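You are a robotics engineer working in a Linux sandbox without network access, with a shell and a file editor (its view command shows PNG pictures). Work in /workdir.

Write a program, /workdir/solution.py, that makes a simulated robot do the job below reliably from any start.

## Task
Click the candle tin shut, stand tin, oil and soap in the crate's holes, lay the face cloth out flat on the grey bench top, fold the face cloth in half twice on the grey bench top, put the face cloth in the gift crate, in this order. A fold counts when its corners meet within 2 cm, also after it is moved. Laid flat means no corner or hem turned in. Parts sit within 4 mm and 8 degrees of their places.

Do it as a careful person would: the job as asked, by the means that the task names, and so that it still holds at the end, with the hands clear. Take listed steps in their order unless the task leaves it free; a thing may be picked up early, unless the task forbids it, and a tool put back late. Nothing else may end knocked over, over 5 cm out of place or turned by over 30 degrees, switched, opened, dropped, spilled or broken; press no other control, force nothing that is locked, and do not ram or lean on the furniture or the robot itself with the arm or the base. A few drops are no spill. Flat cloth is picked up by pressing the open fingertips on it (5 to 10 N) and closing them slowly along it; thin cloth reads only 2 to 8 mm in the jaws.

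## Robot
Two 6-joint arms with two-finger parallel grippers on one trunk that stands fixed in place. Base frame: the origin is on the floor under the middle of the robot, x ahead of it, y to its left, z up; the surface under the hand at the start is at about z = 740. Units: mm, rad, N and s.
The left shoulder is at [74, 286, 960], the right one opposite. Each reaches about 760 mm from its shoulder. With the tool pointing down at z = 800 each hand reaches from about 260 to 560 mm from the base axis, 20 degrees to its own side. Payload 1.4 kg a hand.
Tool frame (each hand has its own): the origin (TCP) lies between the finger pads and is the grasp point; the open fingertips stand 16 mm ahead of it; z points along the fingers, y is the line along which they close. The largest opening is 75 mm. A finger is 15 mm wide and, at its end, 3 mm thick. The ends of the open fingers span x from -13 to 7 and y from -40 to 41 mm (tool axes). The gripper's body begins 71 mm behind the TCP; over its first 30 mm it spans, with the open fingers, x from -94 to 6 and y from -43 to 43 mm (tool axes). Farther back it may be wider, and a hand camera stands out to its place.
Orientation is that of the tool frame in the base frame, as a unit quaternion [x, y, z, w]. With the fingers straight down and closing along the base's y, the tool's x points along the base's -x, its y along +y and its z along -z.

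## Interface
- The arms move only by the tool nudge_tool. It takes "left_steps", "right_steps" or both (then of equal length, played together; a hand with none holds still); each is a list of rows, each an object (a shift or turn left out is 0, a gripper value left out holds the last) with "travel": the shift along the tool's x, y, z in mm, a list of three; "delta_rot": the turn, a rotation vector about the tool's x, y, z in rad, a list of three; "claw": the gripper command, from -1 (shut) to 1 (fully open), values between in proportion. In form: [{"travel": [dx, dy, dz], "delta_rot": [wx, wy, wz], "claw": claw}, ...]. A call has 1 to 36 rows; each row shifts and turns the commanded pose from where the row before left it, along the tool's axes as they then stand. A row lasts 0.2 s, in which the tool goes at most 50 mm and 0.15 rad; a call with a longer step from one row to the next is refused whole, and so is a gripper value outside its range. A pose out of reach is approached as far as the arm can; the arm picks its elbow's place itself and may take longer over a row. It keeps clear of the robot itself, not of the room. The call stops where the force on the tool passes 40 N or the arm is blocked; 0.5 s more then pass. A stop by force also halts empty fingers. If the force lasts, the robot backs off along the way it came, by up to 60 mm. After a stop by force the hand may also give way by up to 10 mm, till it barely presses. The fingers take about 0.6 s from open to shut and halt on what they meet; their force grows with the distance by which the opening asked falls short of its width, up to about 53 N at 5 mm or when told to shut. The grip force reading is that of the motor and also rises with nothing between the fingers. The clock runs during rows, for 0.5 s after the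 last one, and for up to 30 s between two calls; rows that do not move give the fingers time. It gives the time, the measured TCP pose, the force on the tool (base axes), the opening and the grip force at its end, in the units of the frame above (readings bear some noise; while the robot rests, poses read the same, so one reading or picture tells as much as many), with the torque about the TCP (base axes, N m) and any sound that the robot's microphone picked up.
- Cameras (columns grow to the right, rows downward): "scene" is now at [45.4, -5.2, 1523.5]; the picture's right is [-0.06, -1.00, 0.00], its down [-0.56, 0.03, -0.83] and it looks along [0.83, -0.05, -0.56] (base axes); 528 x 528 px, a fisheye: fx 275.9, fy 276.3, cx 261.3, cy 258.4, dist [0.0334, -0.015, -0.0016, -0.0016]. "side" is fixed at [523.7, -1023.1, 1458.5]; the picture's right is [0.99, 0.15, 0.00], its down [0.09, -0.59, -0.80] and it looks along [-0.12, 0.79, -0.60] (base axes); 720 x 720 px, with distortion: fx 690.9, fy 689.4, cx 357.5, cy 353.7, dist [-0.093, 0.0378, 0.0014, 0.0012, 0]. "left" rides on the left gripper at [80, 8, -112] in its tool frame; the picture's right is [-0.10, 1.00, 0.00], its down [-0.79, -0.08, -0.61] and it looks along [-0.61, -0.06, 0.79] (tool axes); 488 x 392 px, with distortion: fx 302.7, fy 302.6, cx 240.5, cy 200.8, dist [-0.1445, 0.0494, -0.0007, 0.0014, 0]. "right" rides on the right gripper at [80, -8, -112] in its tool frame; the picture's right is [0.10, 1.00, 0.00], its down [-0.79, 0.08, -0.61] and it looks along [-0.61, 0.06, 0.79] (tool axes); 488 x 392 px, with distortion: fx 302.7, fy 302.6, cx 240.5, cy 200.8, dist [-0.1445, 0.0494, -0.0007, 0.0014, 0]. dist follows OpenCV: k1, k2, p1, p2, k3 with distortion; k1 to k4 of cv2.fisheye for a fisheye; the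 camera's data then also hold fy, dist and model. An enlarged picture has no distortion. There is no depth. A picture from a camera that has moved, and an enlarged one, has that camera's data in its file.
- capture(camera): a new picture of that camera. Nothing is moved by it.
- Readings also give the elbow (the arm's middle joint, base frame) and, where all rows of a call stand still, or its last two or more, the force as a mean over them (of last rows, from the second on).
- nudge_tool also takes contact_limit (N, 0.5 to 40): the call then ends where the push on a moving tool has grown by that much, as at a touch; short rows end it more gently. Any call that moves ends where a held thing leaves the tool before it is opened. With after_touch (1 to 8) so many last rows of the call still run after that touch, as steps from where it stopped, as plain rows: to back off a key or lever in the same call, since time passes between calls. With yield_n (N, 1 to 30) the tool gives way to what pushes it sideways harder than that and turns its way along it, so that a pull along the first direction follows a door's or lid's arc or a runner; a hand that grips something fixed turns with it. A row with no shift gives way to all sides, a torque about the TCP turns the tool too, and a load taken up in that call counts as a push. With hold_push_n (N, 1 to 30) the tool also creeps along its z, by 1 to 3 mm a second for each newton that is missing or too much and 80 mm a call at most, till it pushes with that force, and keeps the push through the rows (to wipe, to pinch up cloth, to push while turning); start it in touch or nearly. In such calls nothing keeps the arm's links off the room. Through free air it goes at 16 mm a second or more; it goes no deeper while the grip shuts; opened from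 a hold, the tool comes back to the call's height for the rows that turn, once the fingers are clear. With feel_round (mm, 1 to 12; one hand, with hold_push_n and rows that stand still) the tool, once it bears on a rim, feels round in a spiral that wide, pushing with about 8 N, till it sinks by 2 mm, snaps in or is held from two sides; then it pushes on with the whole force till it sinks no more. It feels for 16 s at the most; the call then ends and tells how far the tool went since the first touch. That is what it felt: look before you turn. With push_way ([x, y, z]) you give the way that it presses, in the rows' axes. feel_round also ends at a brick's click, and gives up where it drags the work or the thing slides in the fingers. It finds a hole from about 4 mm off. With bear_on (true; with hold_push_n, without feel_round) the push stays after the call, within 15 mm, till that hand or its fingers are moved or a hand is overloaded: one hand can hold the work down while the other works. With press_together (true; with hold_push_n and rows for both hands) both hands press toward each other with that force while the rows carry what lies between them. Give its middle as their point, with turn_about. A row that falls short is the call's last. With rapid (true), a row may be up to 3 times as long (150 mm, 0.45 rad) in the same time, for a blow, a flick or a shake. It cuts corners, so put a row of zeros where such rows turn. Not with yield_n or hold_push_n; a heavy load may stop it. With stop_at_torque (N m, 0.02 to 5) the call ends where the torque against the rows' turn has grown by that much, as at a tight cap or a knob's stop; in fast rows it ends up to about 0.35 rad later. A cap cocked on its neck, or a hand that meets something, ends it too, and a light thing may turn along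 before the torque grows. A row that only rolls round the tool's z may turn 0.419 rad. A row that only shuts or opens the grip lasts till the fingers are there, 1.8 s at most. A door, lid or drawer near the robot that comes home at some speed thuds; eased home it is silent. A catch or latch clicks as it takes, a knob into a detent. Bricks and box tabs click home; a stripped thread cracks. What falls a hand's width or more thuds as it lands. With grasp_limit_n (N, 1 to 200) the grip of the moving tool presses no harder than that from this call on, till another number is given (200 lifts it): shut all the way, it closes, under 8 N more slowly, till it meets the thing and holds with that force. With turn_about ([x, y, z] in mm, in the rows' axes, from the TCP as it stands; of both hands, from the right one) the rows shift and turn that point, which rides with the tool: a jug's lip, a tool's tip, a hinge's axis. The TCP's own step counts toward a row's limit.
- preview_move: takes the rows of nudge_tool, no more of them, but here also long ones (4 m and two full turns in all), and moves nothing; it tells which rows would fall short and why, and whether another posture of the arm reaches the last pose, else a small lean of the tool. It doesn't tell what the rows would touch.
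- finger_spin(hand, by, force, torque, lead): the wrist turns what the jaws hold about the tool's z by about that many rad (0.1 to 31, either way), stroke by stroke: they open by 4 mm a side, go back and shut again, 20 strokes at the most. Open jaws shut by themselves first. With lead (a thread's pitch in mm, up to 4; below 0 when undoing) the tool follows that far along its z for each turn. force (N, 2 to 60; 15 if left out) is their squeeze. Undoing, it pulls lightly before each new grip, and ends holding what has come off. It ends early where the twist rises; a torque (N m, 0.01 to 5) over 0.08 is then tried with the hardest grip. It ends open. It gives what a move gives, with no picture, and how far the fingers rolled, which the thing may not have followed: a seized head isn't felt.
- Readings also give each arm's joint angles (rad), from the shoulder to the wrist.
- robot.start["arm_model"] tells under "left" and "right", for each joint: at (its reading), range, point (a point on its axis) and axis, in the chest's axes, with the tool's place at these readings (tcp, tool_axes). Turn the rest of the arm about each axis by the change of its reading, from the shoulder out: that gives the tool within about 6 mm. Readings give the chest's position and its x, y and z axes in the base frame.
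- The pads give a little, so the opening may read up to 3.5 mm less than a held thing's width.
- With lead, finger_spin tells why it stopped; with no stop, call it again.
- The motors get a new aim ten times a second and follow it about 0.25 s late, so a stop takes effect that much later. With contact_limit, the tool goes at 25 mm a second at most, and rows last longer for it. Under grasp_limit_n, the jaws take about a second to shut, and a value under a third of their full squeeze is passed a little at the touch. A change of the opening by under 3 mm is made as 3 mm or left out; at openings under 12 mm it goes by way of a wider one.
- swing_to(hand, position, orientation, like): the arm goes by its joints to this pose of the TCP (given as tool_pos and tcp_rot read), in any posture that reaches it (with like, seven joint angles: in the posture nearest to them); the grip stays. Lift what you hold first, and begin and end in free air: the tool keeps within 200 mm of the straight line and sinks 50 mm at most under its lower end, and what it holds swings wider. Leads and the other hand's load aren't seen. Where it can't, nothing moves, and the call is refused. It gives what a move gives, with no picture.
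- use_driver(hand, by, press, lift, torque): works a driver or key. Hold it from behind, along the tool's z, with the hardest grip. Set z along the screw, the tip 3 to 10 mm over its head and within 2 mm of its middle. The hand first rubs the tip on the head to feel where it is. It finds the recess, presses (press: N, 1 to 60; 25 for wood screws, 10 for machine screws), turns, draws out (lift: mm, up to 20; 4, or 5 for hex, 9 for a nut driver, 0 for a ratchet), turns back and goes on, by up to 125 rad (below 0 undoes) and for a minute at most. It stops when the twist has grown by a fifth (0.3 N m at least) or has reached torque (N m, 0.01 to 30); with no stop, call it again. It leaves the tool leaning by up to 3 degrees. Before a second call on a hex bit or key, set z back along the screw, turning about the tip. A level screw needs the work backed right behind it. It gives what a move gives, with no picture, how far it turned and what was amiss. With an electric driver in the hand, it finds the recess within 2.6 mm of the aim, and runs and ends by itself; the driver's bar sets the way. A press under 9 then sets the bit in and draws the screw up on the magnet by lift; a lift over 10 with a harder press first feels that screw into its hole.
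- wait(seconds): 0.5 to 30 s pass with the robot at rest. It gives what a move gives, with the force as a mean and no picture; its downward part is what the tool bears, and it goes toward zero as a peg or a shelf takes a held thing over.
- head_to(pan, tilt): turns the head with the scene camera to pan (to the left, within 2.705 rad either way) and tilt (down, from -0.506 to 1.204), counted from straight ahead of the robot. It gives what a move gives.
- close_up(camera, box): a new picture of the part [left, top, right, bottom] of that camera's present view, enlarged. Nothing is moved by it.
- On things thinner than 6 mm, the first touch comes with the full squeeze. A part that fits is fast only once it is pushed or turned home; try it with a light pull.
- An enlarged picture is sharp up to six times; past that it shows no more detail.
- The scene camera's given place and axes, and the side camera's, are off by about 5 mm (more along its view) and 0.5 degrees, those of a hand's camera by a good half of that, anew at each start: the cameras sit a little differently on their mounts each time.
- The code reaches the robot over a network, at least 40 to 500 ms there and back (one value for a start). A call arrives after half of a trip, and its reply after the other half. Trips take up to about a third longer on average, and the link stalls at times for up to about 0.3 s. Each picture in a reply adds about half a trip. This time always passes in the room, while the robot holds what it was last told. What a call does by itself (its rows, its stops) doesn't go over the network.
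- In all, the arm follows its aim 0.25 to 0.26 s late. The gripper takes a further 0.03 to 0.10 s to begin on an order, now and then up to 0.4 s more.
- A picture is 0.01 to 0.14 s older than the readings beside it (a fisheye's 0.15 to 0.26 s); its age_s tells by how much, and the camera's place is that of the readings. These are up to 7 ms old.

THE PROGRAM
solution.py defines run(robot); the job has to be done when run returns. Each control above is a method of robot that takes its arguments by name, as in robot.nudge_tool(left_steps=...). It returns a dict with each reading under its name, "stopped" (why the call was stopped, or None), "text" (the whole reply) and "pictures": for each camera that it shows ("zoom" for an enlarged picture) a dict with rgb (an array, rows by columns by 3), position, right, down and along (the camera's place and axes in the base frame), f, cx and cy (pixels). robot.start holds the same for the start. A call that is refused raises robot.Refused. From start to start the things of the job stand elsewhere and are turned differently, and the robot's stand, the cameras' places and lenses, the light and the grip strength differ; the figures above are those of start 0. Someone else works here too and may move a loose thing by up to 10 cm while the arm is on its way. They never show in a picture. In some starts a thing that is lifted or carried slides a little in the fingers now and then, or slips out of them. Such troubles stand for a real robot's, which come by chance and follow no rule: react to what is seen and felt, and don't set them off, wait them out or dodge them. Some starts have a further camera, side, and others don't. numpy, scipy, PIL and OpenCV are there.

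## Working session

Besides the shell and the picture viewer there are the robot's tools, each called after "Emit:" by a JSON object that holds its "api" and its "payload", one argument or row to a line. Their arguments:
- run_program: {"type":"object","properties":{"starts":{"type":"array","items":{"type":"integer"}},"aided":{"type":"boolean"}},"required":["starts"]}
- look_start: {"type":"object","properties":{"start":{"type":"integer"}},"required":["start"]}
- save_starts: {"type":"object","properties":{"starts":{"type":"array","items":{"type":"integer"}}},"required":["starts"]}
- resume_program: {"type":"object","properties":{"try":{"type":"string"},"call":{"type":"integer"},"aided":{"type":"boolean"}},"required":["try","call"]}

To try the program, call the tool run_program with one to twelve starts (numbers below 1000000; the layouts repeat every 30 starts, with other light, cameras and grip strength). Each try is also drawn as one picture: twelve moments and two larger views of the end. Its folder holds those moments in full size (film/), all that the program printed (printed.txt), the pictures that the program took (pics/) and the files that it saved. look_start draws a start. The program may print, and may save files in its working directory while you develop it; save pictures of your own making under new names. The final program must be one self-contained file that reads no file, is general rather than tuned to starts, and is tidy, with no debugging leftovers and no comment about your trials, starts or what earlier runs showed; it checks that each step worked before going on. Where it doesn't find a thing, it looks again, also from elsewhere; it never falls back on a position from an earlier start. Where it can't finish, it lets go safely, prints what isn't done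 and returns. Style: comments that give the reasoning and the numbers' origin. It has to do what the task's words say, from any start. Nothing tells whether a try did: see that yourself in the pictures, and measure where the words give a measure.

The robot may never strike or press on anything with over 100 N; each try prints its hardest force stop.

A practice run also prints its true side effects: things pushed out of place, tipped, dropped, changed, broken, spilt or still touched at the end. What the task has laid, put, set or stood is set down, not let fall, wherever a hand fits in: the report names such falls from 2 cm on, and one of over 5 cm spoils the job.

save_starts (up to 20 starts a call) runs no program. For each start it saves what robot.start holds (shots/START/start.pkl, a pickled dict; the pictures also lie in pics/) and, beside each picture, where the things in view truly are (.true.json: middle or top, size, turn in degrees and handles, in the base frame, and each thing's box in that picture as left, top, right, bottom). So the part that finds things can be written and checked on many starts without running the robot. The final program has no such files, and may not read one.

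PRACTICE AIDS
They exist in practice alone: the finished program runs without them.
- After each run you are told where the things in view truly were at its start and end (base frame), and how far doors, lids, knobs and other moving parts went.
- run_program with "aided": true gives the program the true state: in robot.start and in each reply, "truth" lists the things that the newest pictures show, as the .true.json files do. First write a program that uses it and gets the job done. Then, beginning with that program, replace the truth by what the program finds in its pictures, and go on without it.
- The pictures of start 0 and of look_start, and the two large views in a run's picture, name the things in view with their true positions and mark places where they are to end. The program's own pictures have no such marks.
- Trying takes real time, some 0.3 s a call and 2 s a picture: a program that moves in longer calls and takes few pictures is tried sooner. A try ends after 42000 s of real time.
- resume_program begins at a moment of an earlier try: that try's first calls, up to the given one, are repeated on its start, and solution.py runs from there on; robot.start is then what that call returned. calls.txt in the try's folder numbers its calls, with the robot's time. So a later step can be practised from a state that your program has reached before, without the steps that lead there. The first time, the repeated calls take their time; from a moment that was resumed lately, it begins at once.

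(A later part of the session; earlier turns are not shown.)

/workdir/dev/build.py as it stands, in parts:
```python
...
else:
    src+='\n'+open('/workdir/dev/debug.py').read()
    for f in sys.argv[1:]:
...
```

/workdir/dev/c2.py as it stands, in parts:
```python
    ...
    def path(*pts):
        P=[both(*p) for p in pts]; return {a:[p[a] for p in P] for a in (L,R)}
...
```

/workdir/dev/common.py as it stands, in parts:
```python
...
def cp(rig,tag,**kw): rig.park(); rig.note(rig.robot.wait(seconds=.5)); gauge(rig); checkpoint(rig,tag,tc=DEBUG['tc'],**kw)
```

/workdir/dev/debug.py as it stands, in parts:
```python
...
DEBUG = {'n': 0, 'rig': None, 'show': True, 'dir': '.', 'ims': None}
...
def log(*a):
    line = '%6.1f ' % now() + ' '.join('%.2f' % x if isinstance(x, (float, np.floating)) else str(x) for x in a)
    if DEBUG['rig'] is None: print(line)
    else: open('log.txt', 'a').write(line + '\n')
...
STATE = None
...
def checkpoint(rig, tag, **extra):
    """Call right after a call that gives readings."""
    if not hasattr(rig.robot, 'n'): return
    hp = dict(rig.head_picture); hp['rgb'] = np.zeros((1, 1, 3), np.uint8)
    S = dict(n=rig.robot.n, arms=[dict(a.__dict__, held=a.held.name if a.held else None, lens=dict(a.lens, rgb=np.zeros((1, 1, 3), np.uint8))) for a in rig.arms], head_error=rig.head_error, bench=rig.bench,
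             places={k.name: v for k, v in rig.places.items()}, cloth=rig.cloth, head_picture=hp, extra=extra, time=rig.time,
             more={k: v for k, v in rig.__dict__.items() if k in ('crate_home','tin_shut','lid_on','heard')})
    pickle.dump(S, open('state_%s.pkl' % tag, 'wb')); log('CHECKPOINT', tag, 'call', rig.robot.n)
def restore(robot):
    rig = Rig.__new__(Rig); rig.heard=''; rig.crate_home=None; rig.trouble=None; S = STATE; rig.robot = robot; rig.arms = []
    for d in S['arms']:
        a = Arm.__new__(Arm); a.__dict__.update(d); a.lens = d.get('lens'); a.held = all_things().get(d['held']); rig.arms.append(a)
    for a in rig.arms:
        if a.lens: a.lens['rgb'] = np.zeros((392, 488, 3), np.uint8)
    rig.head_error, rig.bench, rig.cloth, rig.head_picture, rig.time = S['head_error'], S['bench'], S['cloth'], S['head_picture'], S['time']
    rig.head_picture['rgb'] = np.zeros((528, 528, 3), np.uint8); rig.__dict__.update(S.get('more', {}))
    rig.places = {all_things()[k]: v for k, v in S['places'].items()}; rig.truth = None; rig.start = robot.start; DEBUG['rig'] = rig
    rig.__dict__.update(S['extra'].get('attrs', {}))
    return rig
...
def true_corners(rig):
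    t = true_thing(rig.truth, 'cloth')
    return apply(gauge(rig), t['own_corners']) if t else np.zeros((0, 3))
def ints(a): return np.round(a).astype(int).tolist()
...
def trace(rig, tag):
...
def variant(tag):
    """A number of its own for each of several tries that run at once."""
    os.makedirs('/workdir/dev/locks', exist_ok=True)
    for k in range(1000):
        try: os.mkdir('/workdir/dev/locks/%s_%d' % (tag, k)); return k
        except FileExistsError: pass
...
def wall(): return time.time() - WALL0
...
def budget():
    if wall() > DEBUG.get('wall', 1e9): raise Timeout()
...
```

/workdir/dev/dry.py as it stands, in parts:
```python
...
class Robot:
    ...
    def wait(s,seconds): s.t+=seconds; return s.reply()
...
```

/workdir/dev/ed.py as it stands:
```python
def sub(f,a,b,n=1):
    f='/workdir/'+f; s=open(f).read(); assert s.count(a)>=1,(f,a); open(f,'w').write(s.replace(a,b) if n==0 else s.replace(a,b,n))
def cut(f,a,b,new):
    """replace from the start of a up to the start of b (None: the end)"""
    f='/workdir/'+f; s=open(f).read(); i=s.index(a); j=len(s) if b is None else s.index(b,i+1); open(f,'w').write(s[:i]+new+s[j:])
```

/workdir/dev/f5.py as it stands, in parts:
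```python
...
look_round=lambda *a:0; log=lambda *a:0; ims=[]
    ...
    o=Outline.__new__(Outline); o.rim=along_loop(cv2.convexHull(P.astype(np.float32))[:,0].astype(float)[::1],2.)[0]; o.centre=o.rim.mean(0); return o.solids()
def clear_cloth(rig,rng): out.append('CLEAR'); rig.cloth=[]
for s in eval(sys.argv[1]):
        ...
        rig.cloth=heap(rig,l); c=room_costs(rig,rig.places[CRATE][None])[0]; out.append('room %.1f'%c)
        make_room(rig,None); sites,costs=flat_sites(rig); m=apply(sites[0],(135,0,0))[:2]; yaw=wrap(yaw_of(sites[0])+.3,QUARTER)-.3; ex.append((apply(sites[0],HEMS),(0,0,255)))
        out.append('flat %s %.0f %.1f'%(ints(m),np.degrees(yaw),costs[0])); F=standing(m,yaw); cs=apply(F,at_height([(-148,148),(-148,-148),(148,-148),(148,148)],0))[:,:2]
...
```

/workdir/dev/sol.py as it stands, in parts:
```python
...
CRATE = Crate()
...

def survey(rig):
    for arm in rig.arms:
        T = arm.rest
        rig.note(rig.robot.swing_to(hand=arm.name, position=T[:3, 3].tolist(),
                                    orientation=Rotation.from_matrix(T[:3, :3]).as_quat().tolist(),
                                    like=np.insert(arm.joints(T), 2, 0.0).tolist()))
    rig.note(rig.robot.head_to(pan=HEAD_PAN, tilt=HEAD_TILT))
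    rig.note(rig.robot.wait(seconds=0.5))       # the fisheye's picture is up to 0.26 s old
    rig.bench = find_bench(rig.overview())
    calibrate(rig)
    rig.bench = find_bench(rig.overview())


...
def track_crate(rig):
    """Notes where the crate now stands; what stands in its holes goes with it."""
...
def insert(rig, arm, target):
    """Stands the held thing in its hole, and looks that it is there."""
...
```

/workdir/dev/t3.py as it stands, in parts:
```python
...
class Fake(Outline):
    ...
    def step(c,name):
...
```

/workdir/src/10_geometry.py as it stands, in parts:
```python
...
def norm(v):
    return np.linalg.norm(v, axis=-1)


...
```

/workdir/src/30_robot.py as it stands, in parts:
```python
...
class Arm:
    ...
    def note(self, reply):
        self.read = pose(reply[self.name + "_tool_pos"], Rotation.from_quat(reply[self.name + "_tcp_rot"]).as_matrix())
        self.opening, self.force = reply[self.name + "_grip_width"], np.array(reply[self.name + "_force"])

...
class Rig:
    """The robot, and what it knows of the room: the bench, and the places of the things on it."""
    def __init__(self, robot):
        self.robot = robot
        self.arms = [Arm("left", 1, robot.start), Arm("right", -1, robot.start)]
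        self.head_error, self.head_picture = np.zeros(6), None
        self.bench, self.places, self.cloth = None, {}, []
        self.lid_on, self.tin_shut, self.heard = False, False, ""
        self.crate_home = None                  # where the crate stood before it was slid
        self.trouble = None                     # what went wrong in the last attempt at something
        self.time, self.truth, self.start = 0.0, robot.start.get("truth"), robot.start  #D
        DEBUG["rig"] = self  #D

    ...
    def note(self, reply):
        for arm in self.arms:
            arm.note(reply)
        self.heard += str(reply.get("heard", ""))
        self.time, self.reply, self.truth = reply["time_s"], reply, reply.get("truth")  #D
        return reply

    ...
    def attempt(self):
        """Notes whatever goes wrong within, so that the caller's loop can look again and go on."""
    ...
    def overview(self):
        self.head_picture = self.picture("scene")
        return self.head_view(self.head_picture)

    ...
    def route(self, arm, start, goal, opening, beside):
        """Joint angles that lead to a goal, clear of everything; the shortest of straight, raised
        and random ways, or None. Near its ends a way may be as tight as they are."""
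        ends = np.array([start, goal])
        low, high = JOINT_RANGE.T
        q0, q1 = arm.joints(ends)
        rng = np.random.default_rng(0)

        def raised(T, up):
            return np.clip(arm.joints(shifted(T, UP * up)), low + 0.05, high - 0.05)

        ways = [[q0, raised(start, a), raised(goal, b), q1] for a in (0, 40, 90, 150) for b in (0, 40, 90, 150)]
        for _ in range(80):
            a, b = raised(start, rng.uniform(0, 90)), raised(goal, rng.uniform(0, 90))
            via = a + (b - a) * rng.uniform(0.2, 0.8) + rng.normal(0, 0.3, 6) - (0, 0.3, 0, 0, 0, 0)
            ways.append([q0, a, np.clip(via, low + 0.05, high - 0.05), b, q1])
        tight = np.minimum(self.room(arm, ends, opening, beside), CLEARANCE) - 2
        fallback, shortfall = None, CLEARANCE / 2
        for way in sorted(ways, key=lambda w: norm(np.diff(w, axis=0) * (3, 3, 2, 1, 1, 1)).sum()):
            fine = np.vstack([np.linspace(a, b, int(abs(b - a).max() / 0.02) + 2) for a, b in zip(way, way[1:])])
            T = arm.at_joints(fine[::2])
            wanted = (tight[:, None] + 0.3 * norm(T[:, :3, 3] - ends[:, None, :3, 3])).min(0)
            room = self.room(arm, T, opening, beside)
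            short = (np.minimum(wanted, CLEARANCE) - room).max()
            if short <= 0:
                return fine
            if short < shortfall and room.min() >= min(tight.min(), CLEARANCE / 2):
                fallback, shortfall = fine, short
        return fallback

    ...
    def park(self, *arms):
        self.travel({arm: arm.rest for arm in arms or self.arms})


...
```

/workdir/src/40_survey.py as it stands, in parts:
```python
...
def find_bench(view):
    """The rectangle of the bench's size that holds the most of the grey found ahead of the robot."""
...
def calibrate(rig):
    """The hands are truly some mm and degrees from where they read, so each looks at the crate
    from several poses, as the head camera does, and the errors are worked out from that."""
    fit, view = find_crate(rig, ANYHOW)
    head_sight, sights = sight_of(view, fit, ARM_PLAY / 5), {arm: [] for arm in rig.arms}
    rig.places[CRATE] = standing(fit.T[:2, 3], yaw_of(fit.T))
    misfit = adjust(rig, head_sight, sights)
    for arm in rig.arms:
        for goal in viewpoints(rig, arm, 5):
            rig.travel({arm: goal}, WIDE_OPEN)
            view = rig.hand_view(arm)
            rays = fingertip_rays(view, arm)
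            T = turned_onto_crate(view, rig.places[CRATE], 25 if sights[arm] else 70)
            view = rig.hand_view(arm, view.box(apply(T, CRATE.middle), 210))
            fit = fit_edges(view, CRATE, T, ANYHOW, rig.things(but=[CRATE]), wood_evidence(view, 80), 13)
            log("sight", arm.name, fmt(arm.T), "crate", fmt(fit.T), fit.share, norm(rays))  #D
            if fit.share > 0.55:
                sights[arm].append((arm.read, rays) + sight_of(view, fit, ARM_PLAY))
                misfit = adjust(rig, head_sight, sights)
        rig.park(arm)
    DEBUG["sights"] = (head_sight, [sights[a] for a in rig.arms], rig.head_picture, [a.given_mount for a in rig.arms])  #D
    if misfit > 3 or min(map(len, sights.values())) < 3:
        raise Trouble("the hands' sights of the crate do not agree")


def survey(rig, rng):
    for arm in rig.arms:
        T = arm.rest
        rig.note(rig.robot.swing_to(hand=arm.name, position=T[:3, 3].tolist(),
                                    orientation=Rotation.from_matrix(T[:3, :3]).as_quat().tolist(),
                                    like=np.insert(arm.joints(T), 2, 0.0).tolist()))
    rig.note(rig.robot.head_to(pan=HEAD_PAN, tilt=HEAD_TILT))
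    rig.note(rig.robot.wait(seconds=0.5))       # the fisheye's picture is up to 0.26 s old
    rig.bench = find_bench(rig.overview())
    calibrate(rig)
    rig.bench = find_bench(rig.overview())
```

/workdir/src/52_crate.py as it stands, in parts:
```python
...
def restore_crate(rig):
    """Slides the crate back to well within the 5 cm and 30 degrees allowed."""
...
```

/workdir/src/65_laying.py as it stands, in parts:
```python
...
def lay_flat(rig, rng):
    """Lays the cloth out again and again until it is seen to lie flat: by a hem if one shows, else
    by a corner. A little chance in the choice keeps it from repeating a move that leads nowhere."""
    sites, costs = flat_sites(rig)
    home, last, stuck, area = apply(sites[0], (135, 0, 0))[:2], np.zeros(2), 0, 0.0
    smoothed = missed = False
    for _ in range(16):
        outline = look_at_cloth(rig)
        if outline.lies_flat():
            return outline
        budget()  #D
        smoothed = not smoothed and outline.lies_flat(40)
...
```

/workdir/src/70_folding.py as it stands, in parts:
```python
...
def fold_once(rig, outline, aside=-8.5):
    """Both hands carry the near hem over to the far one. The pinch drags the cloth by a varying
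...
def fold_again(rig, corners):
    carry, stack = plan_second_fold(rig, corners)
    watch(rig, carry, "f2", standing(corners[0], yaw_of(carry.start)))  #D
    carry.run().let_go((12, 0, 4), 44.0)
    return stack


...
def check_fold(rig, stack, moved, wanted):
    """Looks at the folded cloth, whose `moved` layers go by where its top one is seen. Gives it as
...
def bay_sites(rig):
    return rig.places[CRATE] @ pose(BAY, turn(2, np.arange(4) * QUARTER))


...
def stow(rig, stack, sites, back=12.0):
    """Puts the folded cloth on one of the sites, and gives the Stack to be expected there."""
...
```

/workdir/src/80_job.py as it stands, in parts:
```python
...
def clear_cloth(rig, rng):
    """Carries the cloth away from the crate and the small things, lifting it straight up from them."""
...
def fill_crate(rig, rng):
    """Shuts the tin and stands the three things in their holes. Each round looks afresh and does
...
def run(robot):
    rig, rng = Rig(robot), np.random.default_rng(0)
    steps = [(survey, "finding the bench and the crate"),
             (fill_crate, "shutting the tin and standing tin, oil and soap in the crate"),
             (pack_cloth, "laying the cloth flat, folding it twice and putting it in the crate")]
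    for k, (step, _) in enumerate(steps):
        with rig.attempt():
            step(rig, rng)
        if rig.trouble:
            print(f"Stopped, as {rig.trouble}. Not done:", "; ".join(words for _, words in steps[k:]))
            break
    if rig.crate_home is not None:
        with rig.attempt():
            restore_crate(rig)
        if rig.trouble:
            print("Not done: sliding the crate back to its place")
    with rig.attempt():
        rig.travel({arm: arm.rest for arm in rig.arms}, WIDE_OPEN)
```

```bash
cd /workdir && cat > /tmp/e.py <<'EOF'
import sys; sys.path.insert(0,'/workdir/dev')
from ed import sub,cut
f='src/40_survey.py'
sub(f,'''    if misfit > 3 or min(map(len, sights.values())) < 3:
''','''    before = rig.places[CRATE]
    track_crate(rig)        # someone may have moved it meanwhile
    if misfit > 3 or min(map(len, sights.values())) < 3 or norm((rig.places[CRATE] - before)[:3, 3]) > 3:
''')
cut(f,'    rig.note(rig.robot.wait(seconds=0.5))       # the fisheye',None,'''    for _ in range(3):
        with rig.attempt():
            rig.note(rig.robot.wait(seconds=0.5))       # the fisheye's picture is up to 0.26 s old
            rig.bench = find_bench(rig.overview())
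            calibrate(rig)
            rig.bench = find_bench(rig.overview())
            return
        rig.park()
    raise rig.trouble
''')
sub(f,'def survey(rig, rng):','def survey(rig):')
f='src/80_job.py'
sub(f,'''    rig, rng = Rig(robot), np.random.default_rng(0)
    steps''','''    rig = Rig(robot)
    steps''')
sub(f,'step(rig, rng)','step(rig)')
for g in ('src/80_job.py','src/65_laying.py'):
    sub(g,'(rig, rng)','(rig)',0); sub(g,'rng.normal','rig.chance.normal',0)
sub('src/30_robot.py','''        self.trouble = None   ''','''        self.chance = np.random.default_rng(0)  # varies choices, so that a move that fails isn't just repeated
        self.trouble = None   ''')
sub('src/65_laying.py',''', else
    by a corner. A little chance in the choice keeps it from repeating a move that leads nowhere."""''',''', else
    by a corner."""''')
sub('dev/debug.py',"rig.trouble=None;","rig.trouble=None; rig.chance=np.random.default_rng(0);")
sub('dev/f5.py','make_room(rig,None)','make_room(rig)'); sub('dev/f5.py','def clear_cloth(rig,rng)','def clear_cloth(rig)')
EOF
python3 /tmp/e.py; cat > dev/a1.py <<'EOF'
def spread_of(rig):
    C=true_corners(rig)[:,:2]; return norm(C[:,None]-C).max() if len(C) else 0
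_sight=sight_stack
def cycle(rig,n):
    DEBUG['side']=1; dry='dry' in DEBUG
    make_room(rig); o=lay_flat(rig); cp(rig,'flat%d'%n); budget()
    try: corners=fold_once(rig,o)
    finally: trace(rig,'after')
    ia,ib,ic,id_=DEBUG['idx']; log('SEEN1',ints(corners-true_corners(rig)[[ic,ib,ia,id_],:2])); checkpoint(rig,'half%d'%n,idx=DEBUG['idx'],corners=corners,tc=DEBUG['tc'])
    stack=check_fold(rig,fold_again(rig,corners),(0,0,1,1),0); cp(rig,'quarter%d'%n,idx=DEBUG['idx'],stack=tuple(stack))
    for k in range(3):
        if spread_of(rig)>(38,32,24)[k] and not dry: return
        if k: budget()
        look_round(rig,[]); back=(0.,12.)[variant('a1s')%2]; log('VAR3',k,back)
        stack=check_fold(rig,stow(rig,stack,bay_sites(rig),back),(1,1,1,1),0)
        if k and n==0 and wall()>5000: return
def run(robot):
    DEBUG['wall']=7600
    if STATE: rig=restore(robot); rig.note(rig.robot.wait(seconds=.5))
    else:
        rig=Rig(robot); survey(rig); cp(rig,'cal')
        with rig.attempt(): fill_crate(rig)
        cp(rig,'filled'); log('FILLED',wall())
    try:
        for n in range(4):
            with rig.attempt(): cycle(rig,n)
            DEBUG.pop('frame',0)
            if 'dry' in DEBUG or wall()>6300: break
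    except Timeout: log('TIMEOUT')
    if rig.crate_home is not None: restore_crate(rig)
    rig.park(); print('done',rig.time,round(wall()))
EOF
cat > /tmp/d.py <<'EOF'
make_room=lambda rig:0; look_round=lambda *a:0
EOF
python3 dev/build.py dev/common.py dev/a1.py /tmp/d.py runs/033_start70/state_flat0.pkl && python3 dev/dry.py 033_start70 2,4,4,4,4 | cut -c1-220; grep -n "rng" src/80* src/65*
```

```text
/workdir/solution.py 2859 lines
  out of reach right [454.3 -12.8 775.4] -0.18
done 309.70000000000005 6
 127.9 CLOTH area 1.01 sides [298. 286. 295. 292.] true 0.99 [298. 285. 293. 292.] 750.00
 128.4 CHECKPOINT flat0 call 70
 128.4 drag 64.61
 128.4 carry [('left', [90.0, 0.0]), ('right', [90.0, 0.0])] [317.3 163.  740. ] [-6.8  0. ] -> [465.  126.8 740. ] [-8.1  0. ] 0.00 rows 18
 128.4   T f1 before [75.0, 75.0] [[-224, 156, 3], [-220, -142, 5], [66, -147, 3], [68, 146, 3]] [[-478, 310, 243], [-338, -685, 246]]
 135.6   T f1 down [36.0, 36.0] [[-224, 156, 3], [-220, -142, 5], [66, -147, 3], [68, 146, 3]] [[-214, 139, 10], [-208, -126, 10]]
 138.7 pinch 0 36.00 left [333.  295.  766.1] [83.2  0.  -0. ] off [ 0.   0.  10.1] w 8 [0 0 0]
 138.7 pinch 0 36.00 right [301.6  31.1 766.1] [83.2  0.   0. ] off [ 0.  -0.  10.1] w 8 [0 0 0]
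 138.7   T f1 pinched [8, 8] [[-224, 156, 3], [-220, -142, 5], [66, -147, 3], [68, 146, 3]] [[-214, 139, 10], [-208, -126, 10]]
 143.1   T f1 hung [8, 8] [[-224, 156, 3], [-220, -142, 5], [66, -147, 3], [68, 146, 3]] [[-122, 123, 74], [-122, -140, 74]]
 143.1 aim [11.  3. 11.  3.]
 145.0   T f1 laid [8, 8] [[-224, 156, 3], [-220, -142, 5], [66, -147, 3], [68, 146, 3]] [[-49, 125, 18], [-52, -139, 19]]
 148.5 look down left 0.01
 148.5 look down right 3.62
 150.8 pairs [[0, 3], [0, -2]]
 150.8   T f1 after [36.0, 36.0] [[-224, 156, 3], [-220, -142, 5], [66, -147, 3], [68, 146, 3]] RES L [-292, 10, 0] R [-285, 5, 2]
 150.8 SEEN1 [[-76, 12], [206, -31], [210, -42], [-78, 13]]
 150.8 CHECKPOINT half0 call 78
 150.8 carry [('left', [90.0, 0.0])] [465.7 266.4 740. ] [-98.1   0. ] -> [438.3  52.2 740. ] [-98.1   0. ] 0.00 rows 16
 150.8   T f2 before [36.0] [[1, 77, 3], [-4, -209, 5], [-302, -213, 3], [-292, 79, 3]] [[-340, -17, 99]]
 159.0   T f2 down [48.0] [[1, 77, 3], [-4, -209, 5], [-302, -213, 3], [-292, 79, 3]] [[-276, -68, 12]]
 162.5 pinch 0 48.00 left [465.7 266.4 767.9] [-8.1 -0.  -0. ] off [-0.  -0.  11.9] w 8 [0 0 0]
 162.5   T f2 pinched [8] [[1, 77, 3], [-4, -209, 5], [-302, -213, 3], [-292, 79, 3]] [[-276, -68, 12]]
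 167.5   T f2 laid [8] [[1, 77, 3], [-4, -209, 5], [-302, -213, 3], [-292, 79, 3]] [[-60, -65, 30]]
 176.0 CLOTH area 0.25 sides [143. 140. 138. 151.] true 0.26 [18. 10. 19. 16.] 773.00
 176.0 extent [151.7 155.7] 0.25
 176.0   T f2 after [44.0] [[-32, 28, 3], [-34, 36, 9], [-26, 21, 14], [-35, 30, 22]] RES [[-2, 8], [6, -7], [-3, 3]] SPREAD 17
 176.0 look down right 4.93
 180.9 CHANCE 0.00 [[14, -26], [13, -27], [13, -1], [0, 0]] env [8, 2]
 186.3 CHECKPOINT quarter0 call 89
 186.3 VAR3 0 0.00
 186.3 carry [('right', [90.0, 29.0])] [461.7 109.1 752. ] [-98.1   0. ] -> [ 574.3 -365.5  745. ] [-91.2   0. ] 0.25 rows 47
 186.3   T st before [48.0] [[88, 78, -9], [85, 85, -3], [94, 70, 2], [84, 80, 10]] [[653, -278, 232]]
 193.7   T st down [75.0] [[88, 78, -9], [85, 85, -3], [94, 70, 2], [84, 80, 10]] [[0, 0, 19]]
 199.0 pinch 0 75.00 right [453.6 110.3 784.5] [-8.1 30.9  0. ] off [-0.   0.  15.7] w 8 [0 0 0]
 199.0   T st pinched [8] [[88, 78, -9], [85, 85, -3], [94, 70, 2], [84, 80, 10]] [[0, 0, 19]]
 211.1   T st laid [8] [[-376, -56, -2], [-377, -48, 4], [-371, -64, 9], [-379, -53, 17]] [[0, 0, 23]]
 216.6   T st opened [75.0] [[88, 78, -9], [85, 85, -3], [94, 70, 2], [84, 80, 10]] [[454, 178, 16]]
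 222.3 CLOTH area 0.24 sides [141. 140. 138. 149.] true 0.26 [18. 10. 19. 16.] 773.00
 222.3 extent [155.3 158.7] 0.24
 222.3   T st after [75.0] [[-376, -56, -2], [-377, -48, 4], [-371, -64, 9], [-379, -53, 17]] RES [[-1, 8], [5, -8], [-3, 3]] SPREAD 17
 222.3 look down right 4.93
 227.2 CHANCE 0.00 [[8, -26], [7, -27], [7, -2], [0, 0]] env [7, 2]
 227.2 VAR3 1 12.00
 227.2 carry [('right', [90.0, 29.0])] [448.6 106.1 757. ] [-91.2   0. ] -> [ 574.3 -365.5  745. ] [-91.2   0. ] 0.20 rows 47
 227.2   T st before [75.0] [[93, 80, -14], [92, 88, -8], [98, 72, -3], [90, 83, 5]] [[105, 114, 95]]
 232.4   T st down [75.0] [[93, 80, -14], [92, 88, -8], [98, 72, -3], [90, 83, 5]] [[0, 0, 19]]
 237.7 pinch 0 75.00 right [441.  106.2 789.6] [-1.2 28.6 -0. ] off [ 0.  -0.  15.7] w 8 [0 0 0]
 237.7   T st pinched [8] [[93, 80, -14], [92, 88, -8], [98, 72, -3], [90, 83, 5]] [[0, 0, 19]]
 249.8   T st laid [8] [[-376, -56, -2], [-377, -48, 4], [-371, -64, 9], [-379, -53, 17]] [[-12, 0, 23]]
 255.3   T st opened [75.0] [[93, 80, -14], [92, 88, -8], [98, 72, -3], [90, 83, 5]] [[469, 136, 11]]
 261.0 CLOTH area 0.24 sides [141. 140. 138. 149.] true 0.26 [18. 10. 19. 16.] 773.00
 261.0 extent [155.3 158.7] 0.24
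 261.0   T st after [75.0] [[-376, -56, -2], [-377, -48, 4], [-371, -64, 9], [-379, -53, 17]] RES [[-1, 8], [5, -8], [-3, 3]] SPREAD 17
 261.0 look down right 4.93
 265.9 CHANCE 0.01 [[5, -26], [5, -27], [5, -3], [0, 0]] env [7, 2]
 265.9 VAR3 2 0.00
 265.9 carry [('right', [90.0, 29.0])] [448.4 108.2 757. ] [-91.2   0. ] -> [ 574.3 -365.5  745. ] [-91.2   0. ] 0.20 rows 48
 265.9   T st before [75.0] [[95, 80, -14], [94, 88, -8], [100, 72, -3], [92, 83, 5]] [[107, 114, 95]]
 271.1   T st down [75.0] [[95, 80, -14], [94, 88, -8], [100, 72, -3], [92, 83, 5]] [[0, 0, 19]]
 276.4 pinch 0 75.00 right [440.8 108.4 789.6] [-1.2 28.6 -0. ] off [ 0.  -0.  15.7] w 8 [0 0 0]
 276.4   T st pinched [8] [[95, 80, -14], [94, 88, -8], [100, 72, -3], [92, 83, 5]] [[0, 0, 19]]
 288.7   T st laid [8] [[-376, -56, -2], [-377, -48, 4], [-371, -64, 9], [-379, -53, 17]] [[0, 0, 23]]
 294.2   T st opened [75.0] [[95, 80, -14], [94, 88, -8], [100, 72, -3], [92, 83, 5]] [[471, 136, 11]]
 299.9 CLOTH area 0.24 sides [141. 140. 138. 149.] true 0.26 [18. 10. 19. 16.] 773.00
 299.9 extent [155.3 158.7] 0.24
 299.9   T st after [75.0] [[-376, -56, -2], [-377, -48, 4], [-371, -64, 9], [-379, -53, 17]] RES [[-1, 8], [5, -8], [-3, 3]] SPREAD 17
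 299.9 look down right 4.93
 304.8 CHANCE 0.01 [[3, -26], [3, -27], [3, -4], [0, 0]] env [7, 2]
```

```bash
cd /workdir && ls && ls src dev && wc -l src/* && cat dev/a1.py && cat dev/common.py
```

```text
dbg
dev
pics
runs
shots
solution.py
src
start0
dev:
a1.py
b1.py
base0.py
build.py
bx.py
c0.py
c1.py
c10.py
c11.py
c2.py
c3.py
c4.py
c5.py
c6.py
c7.py
c8.py
c9.py
cal.pkl
cm.py
common.py
cv1.py
cv2_.py
debug.py
dm.py
dry.py
e1.py
e2.py
e3.py
e4.py
e5.py
ed.py
f1.py
f2.py
f3.py
f4.py
f5.py
fit0.py
fit1.py
fit2.py
fx.py
h0.py
hs.py
k1.py
k2.py
kin0.py
layouts.py
lg.sh
locks
m1.png
m2.png
m3.png
mc.py
mock.py
mont.py
old_folds.py
r1.py
r2.py
s1.py
s1p.py
shape.py
sol.py
summ.py
t1.py
t2.py
t3.py
t4.py
t5.py
t6.py
t7.py
t_ik.py
top.py
util.py
v1.py
v2.py
v3.py
v4.py
v5.py
x1.py
y1.py
y2.py
y3.py
y4.py
y5.py
y6.py
y7.py
y8.py
z1.py
z2.py

src:
10_geometry.py
15_things.py
20_camera.py
30_robot.py
40_survey.py
45_finding.py
50_placing.py
52_crate.py
55_cloth_sight.py
60_cloth_moves.py
65_laying.py
70_folding.py
80_job.py
   253 src/10_geometry.py
    93 src/15_things.py
   313 src/20_camera.py
   306 src/30_robot.py
   176 src/40_survey.py
   150 src/45_finding.py
   322 src/50_placing.py
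   135 src/52_crate.py
   206 src/55_cloth_sight.py
   248 src/60_cloth_moves.py
   164 src/65_laying.py
   179 src/70_folding.py
   146 src/80_job.py
  2691 total
def spread_of(rig):
    C=true_corners(rig)[:,:2]; return norm(C[:,None]-C).max() if len(C) else 0
_sight=sight_stack
def cycle(rig,n):
    DEBUG['side']=1; dry='dry' in DEBUG
    make_room(rig); o=lay_flat(rig); cp(rig,'flat%d'%n); budget()
    try: corners=fold_once(rig,o)
    finally: trace(rig,'after')
    ia,ib,ic,id_=DEBUG['idx']; log('SEEN1',ints(corners-true_corners(rig)[[ic,ib,ia,id_],:2])); checkpoint(rig,'half%d'%n,idx=DEBUG['idx'],corners=corners,tc=DEBUG['tc'])
    stack=check_fold(rig,fold_again(rig,corners),(0,0,1,1),0); cp(rig,'quarter%d'%n,idx=DEBUG['idx'],stack=tuple(stack))
    for k in range(3):
        if spread_of(rig)>(38,32,24)[k] and not dry: return
        if k: budget()
        look_round(rig,[]); back=(0.,12.)[variant('a1s')%2]; log('VAR3',k,back)
        stack=check_fold(rig,stow(rig,stack,bay_sites(rig),back),(1,1,1,1),0)
        if k and n==0 and wall()>5000: return
def run(robot):
    DEBUG['wall']=7600
    if STATE: rig=restore(robot); rig.note(rig.robot.wait(seconds=.5))
    else:
        rig=Rig(robot); survey(rig); cp(rig,'cal')
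        with rig.attempt(): fill_crate(rig)
        cp(rig,'filled'); log('FILLED',wall())
    try:
        for n in range(4):
            with rig.attempt(): cycle(rig,n)
            DEBUG.pop('frame',0)
            if 'dry' in DEBUG or wall()>6300: break
    except Timeout: log('TIMEOUT')
    if rig.crate_home is not None: restore_crate(rig)
    rig.park(); print('done',rig.time,round(wall()))
def place_items(rig):
    G=gauge(rig)
    for n,th in (('candle tin',OPEN_TIN),('bottle',OIL),('cube',SOAP),('lid',LID)):
        t=true_thing(rig.start['truth'],n)
        if t: rig.places[th]=G@standing(t['centre'],np.radians(t['yaw']))
def cp(rig,tag,**kw): rig.park(); rig.note(rig.robot.wait(seconds=.5)); gauge(rig); checkpoint(rig,tag,tc=DEBUG['tc'],**kw)
```

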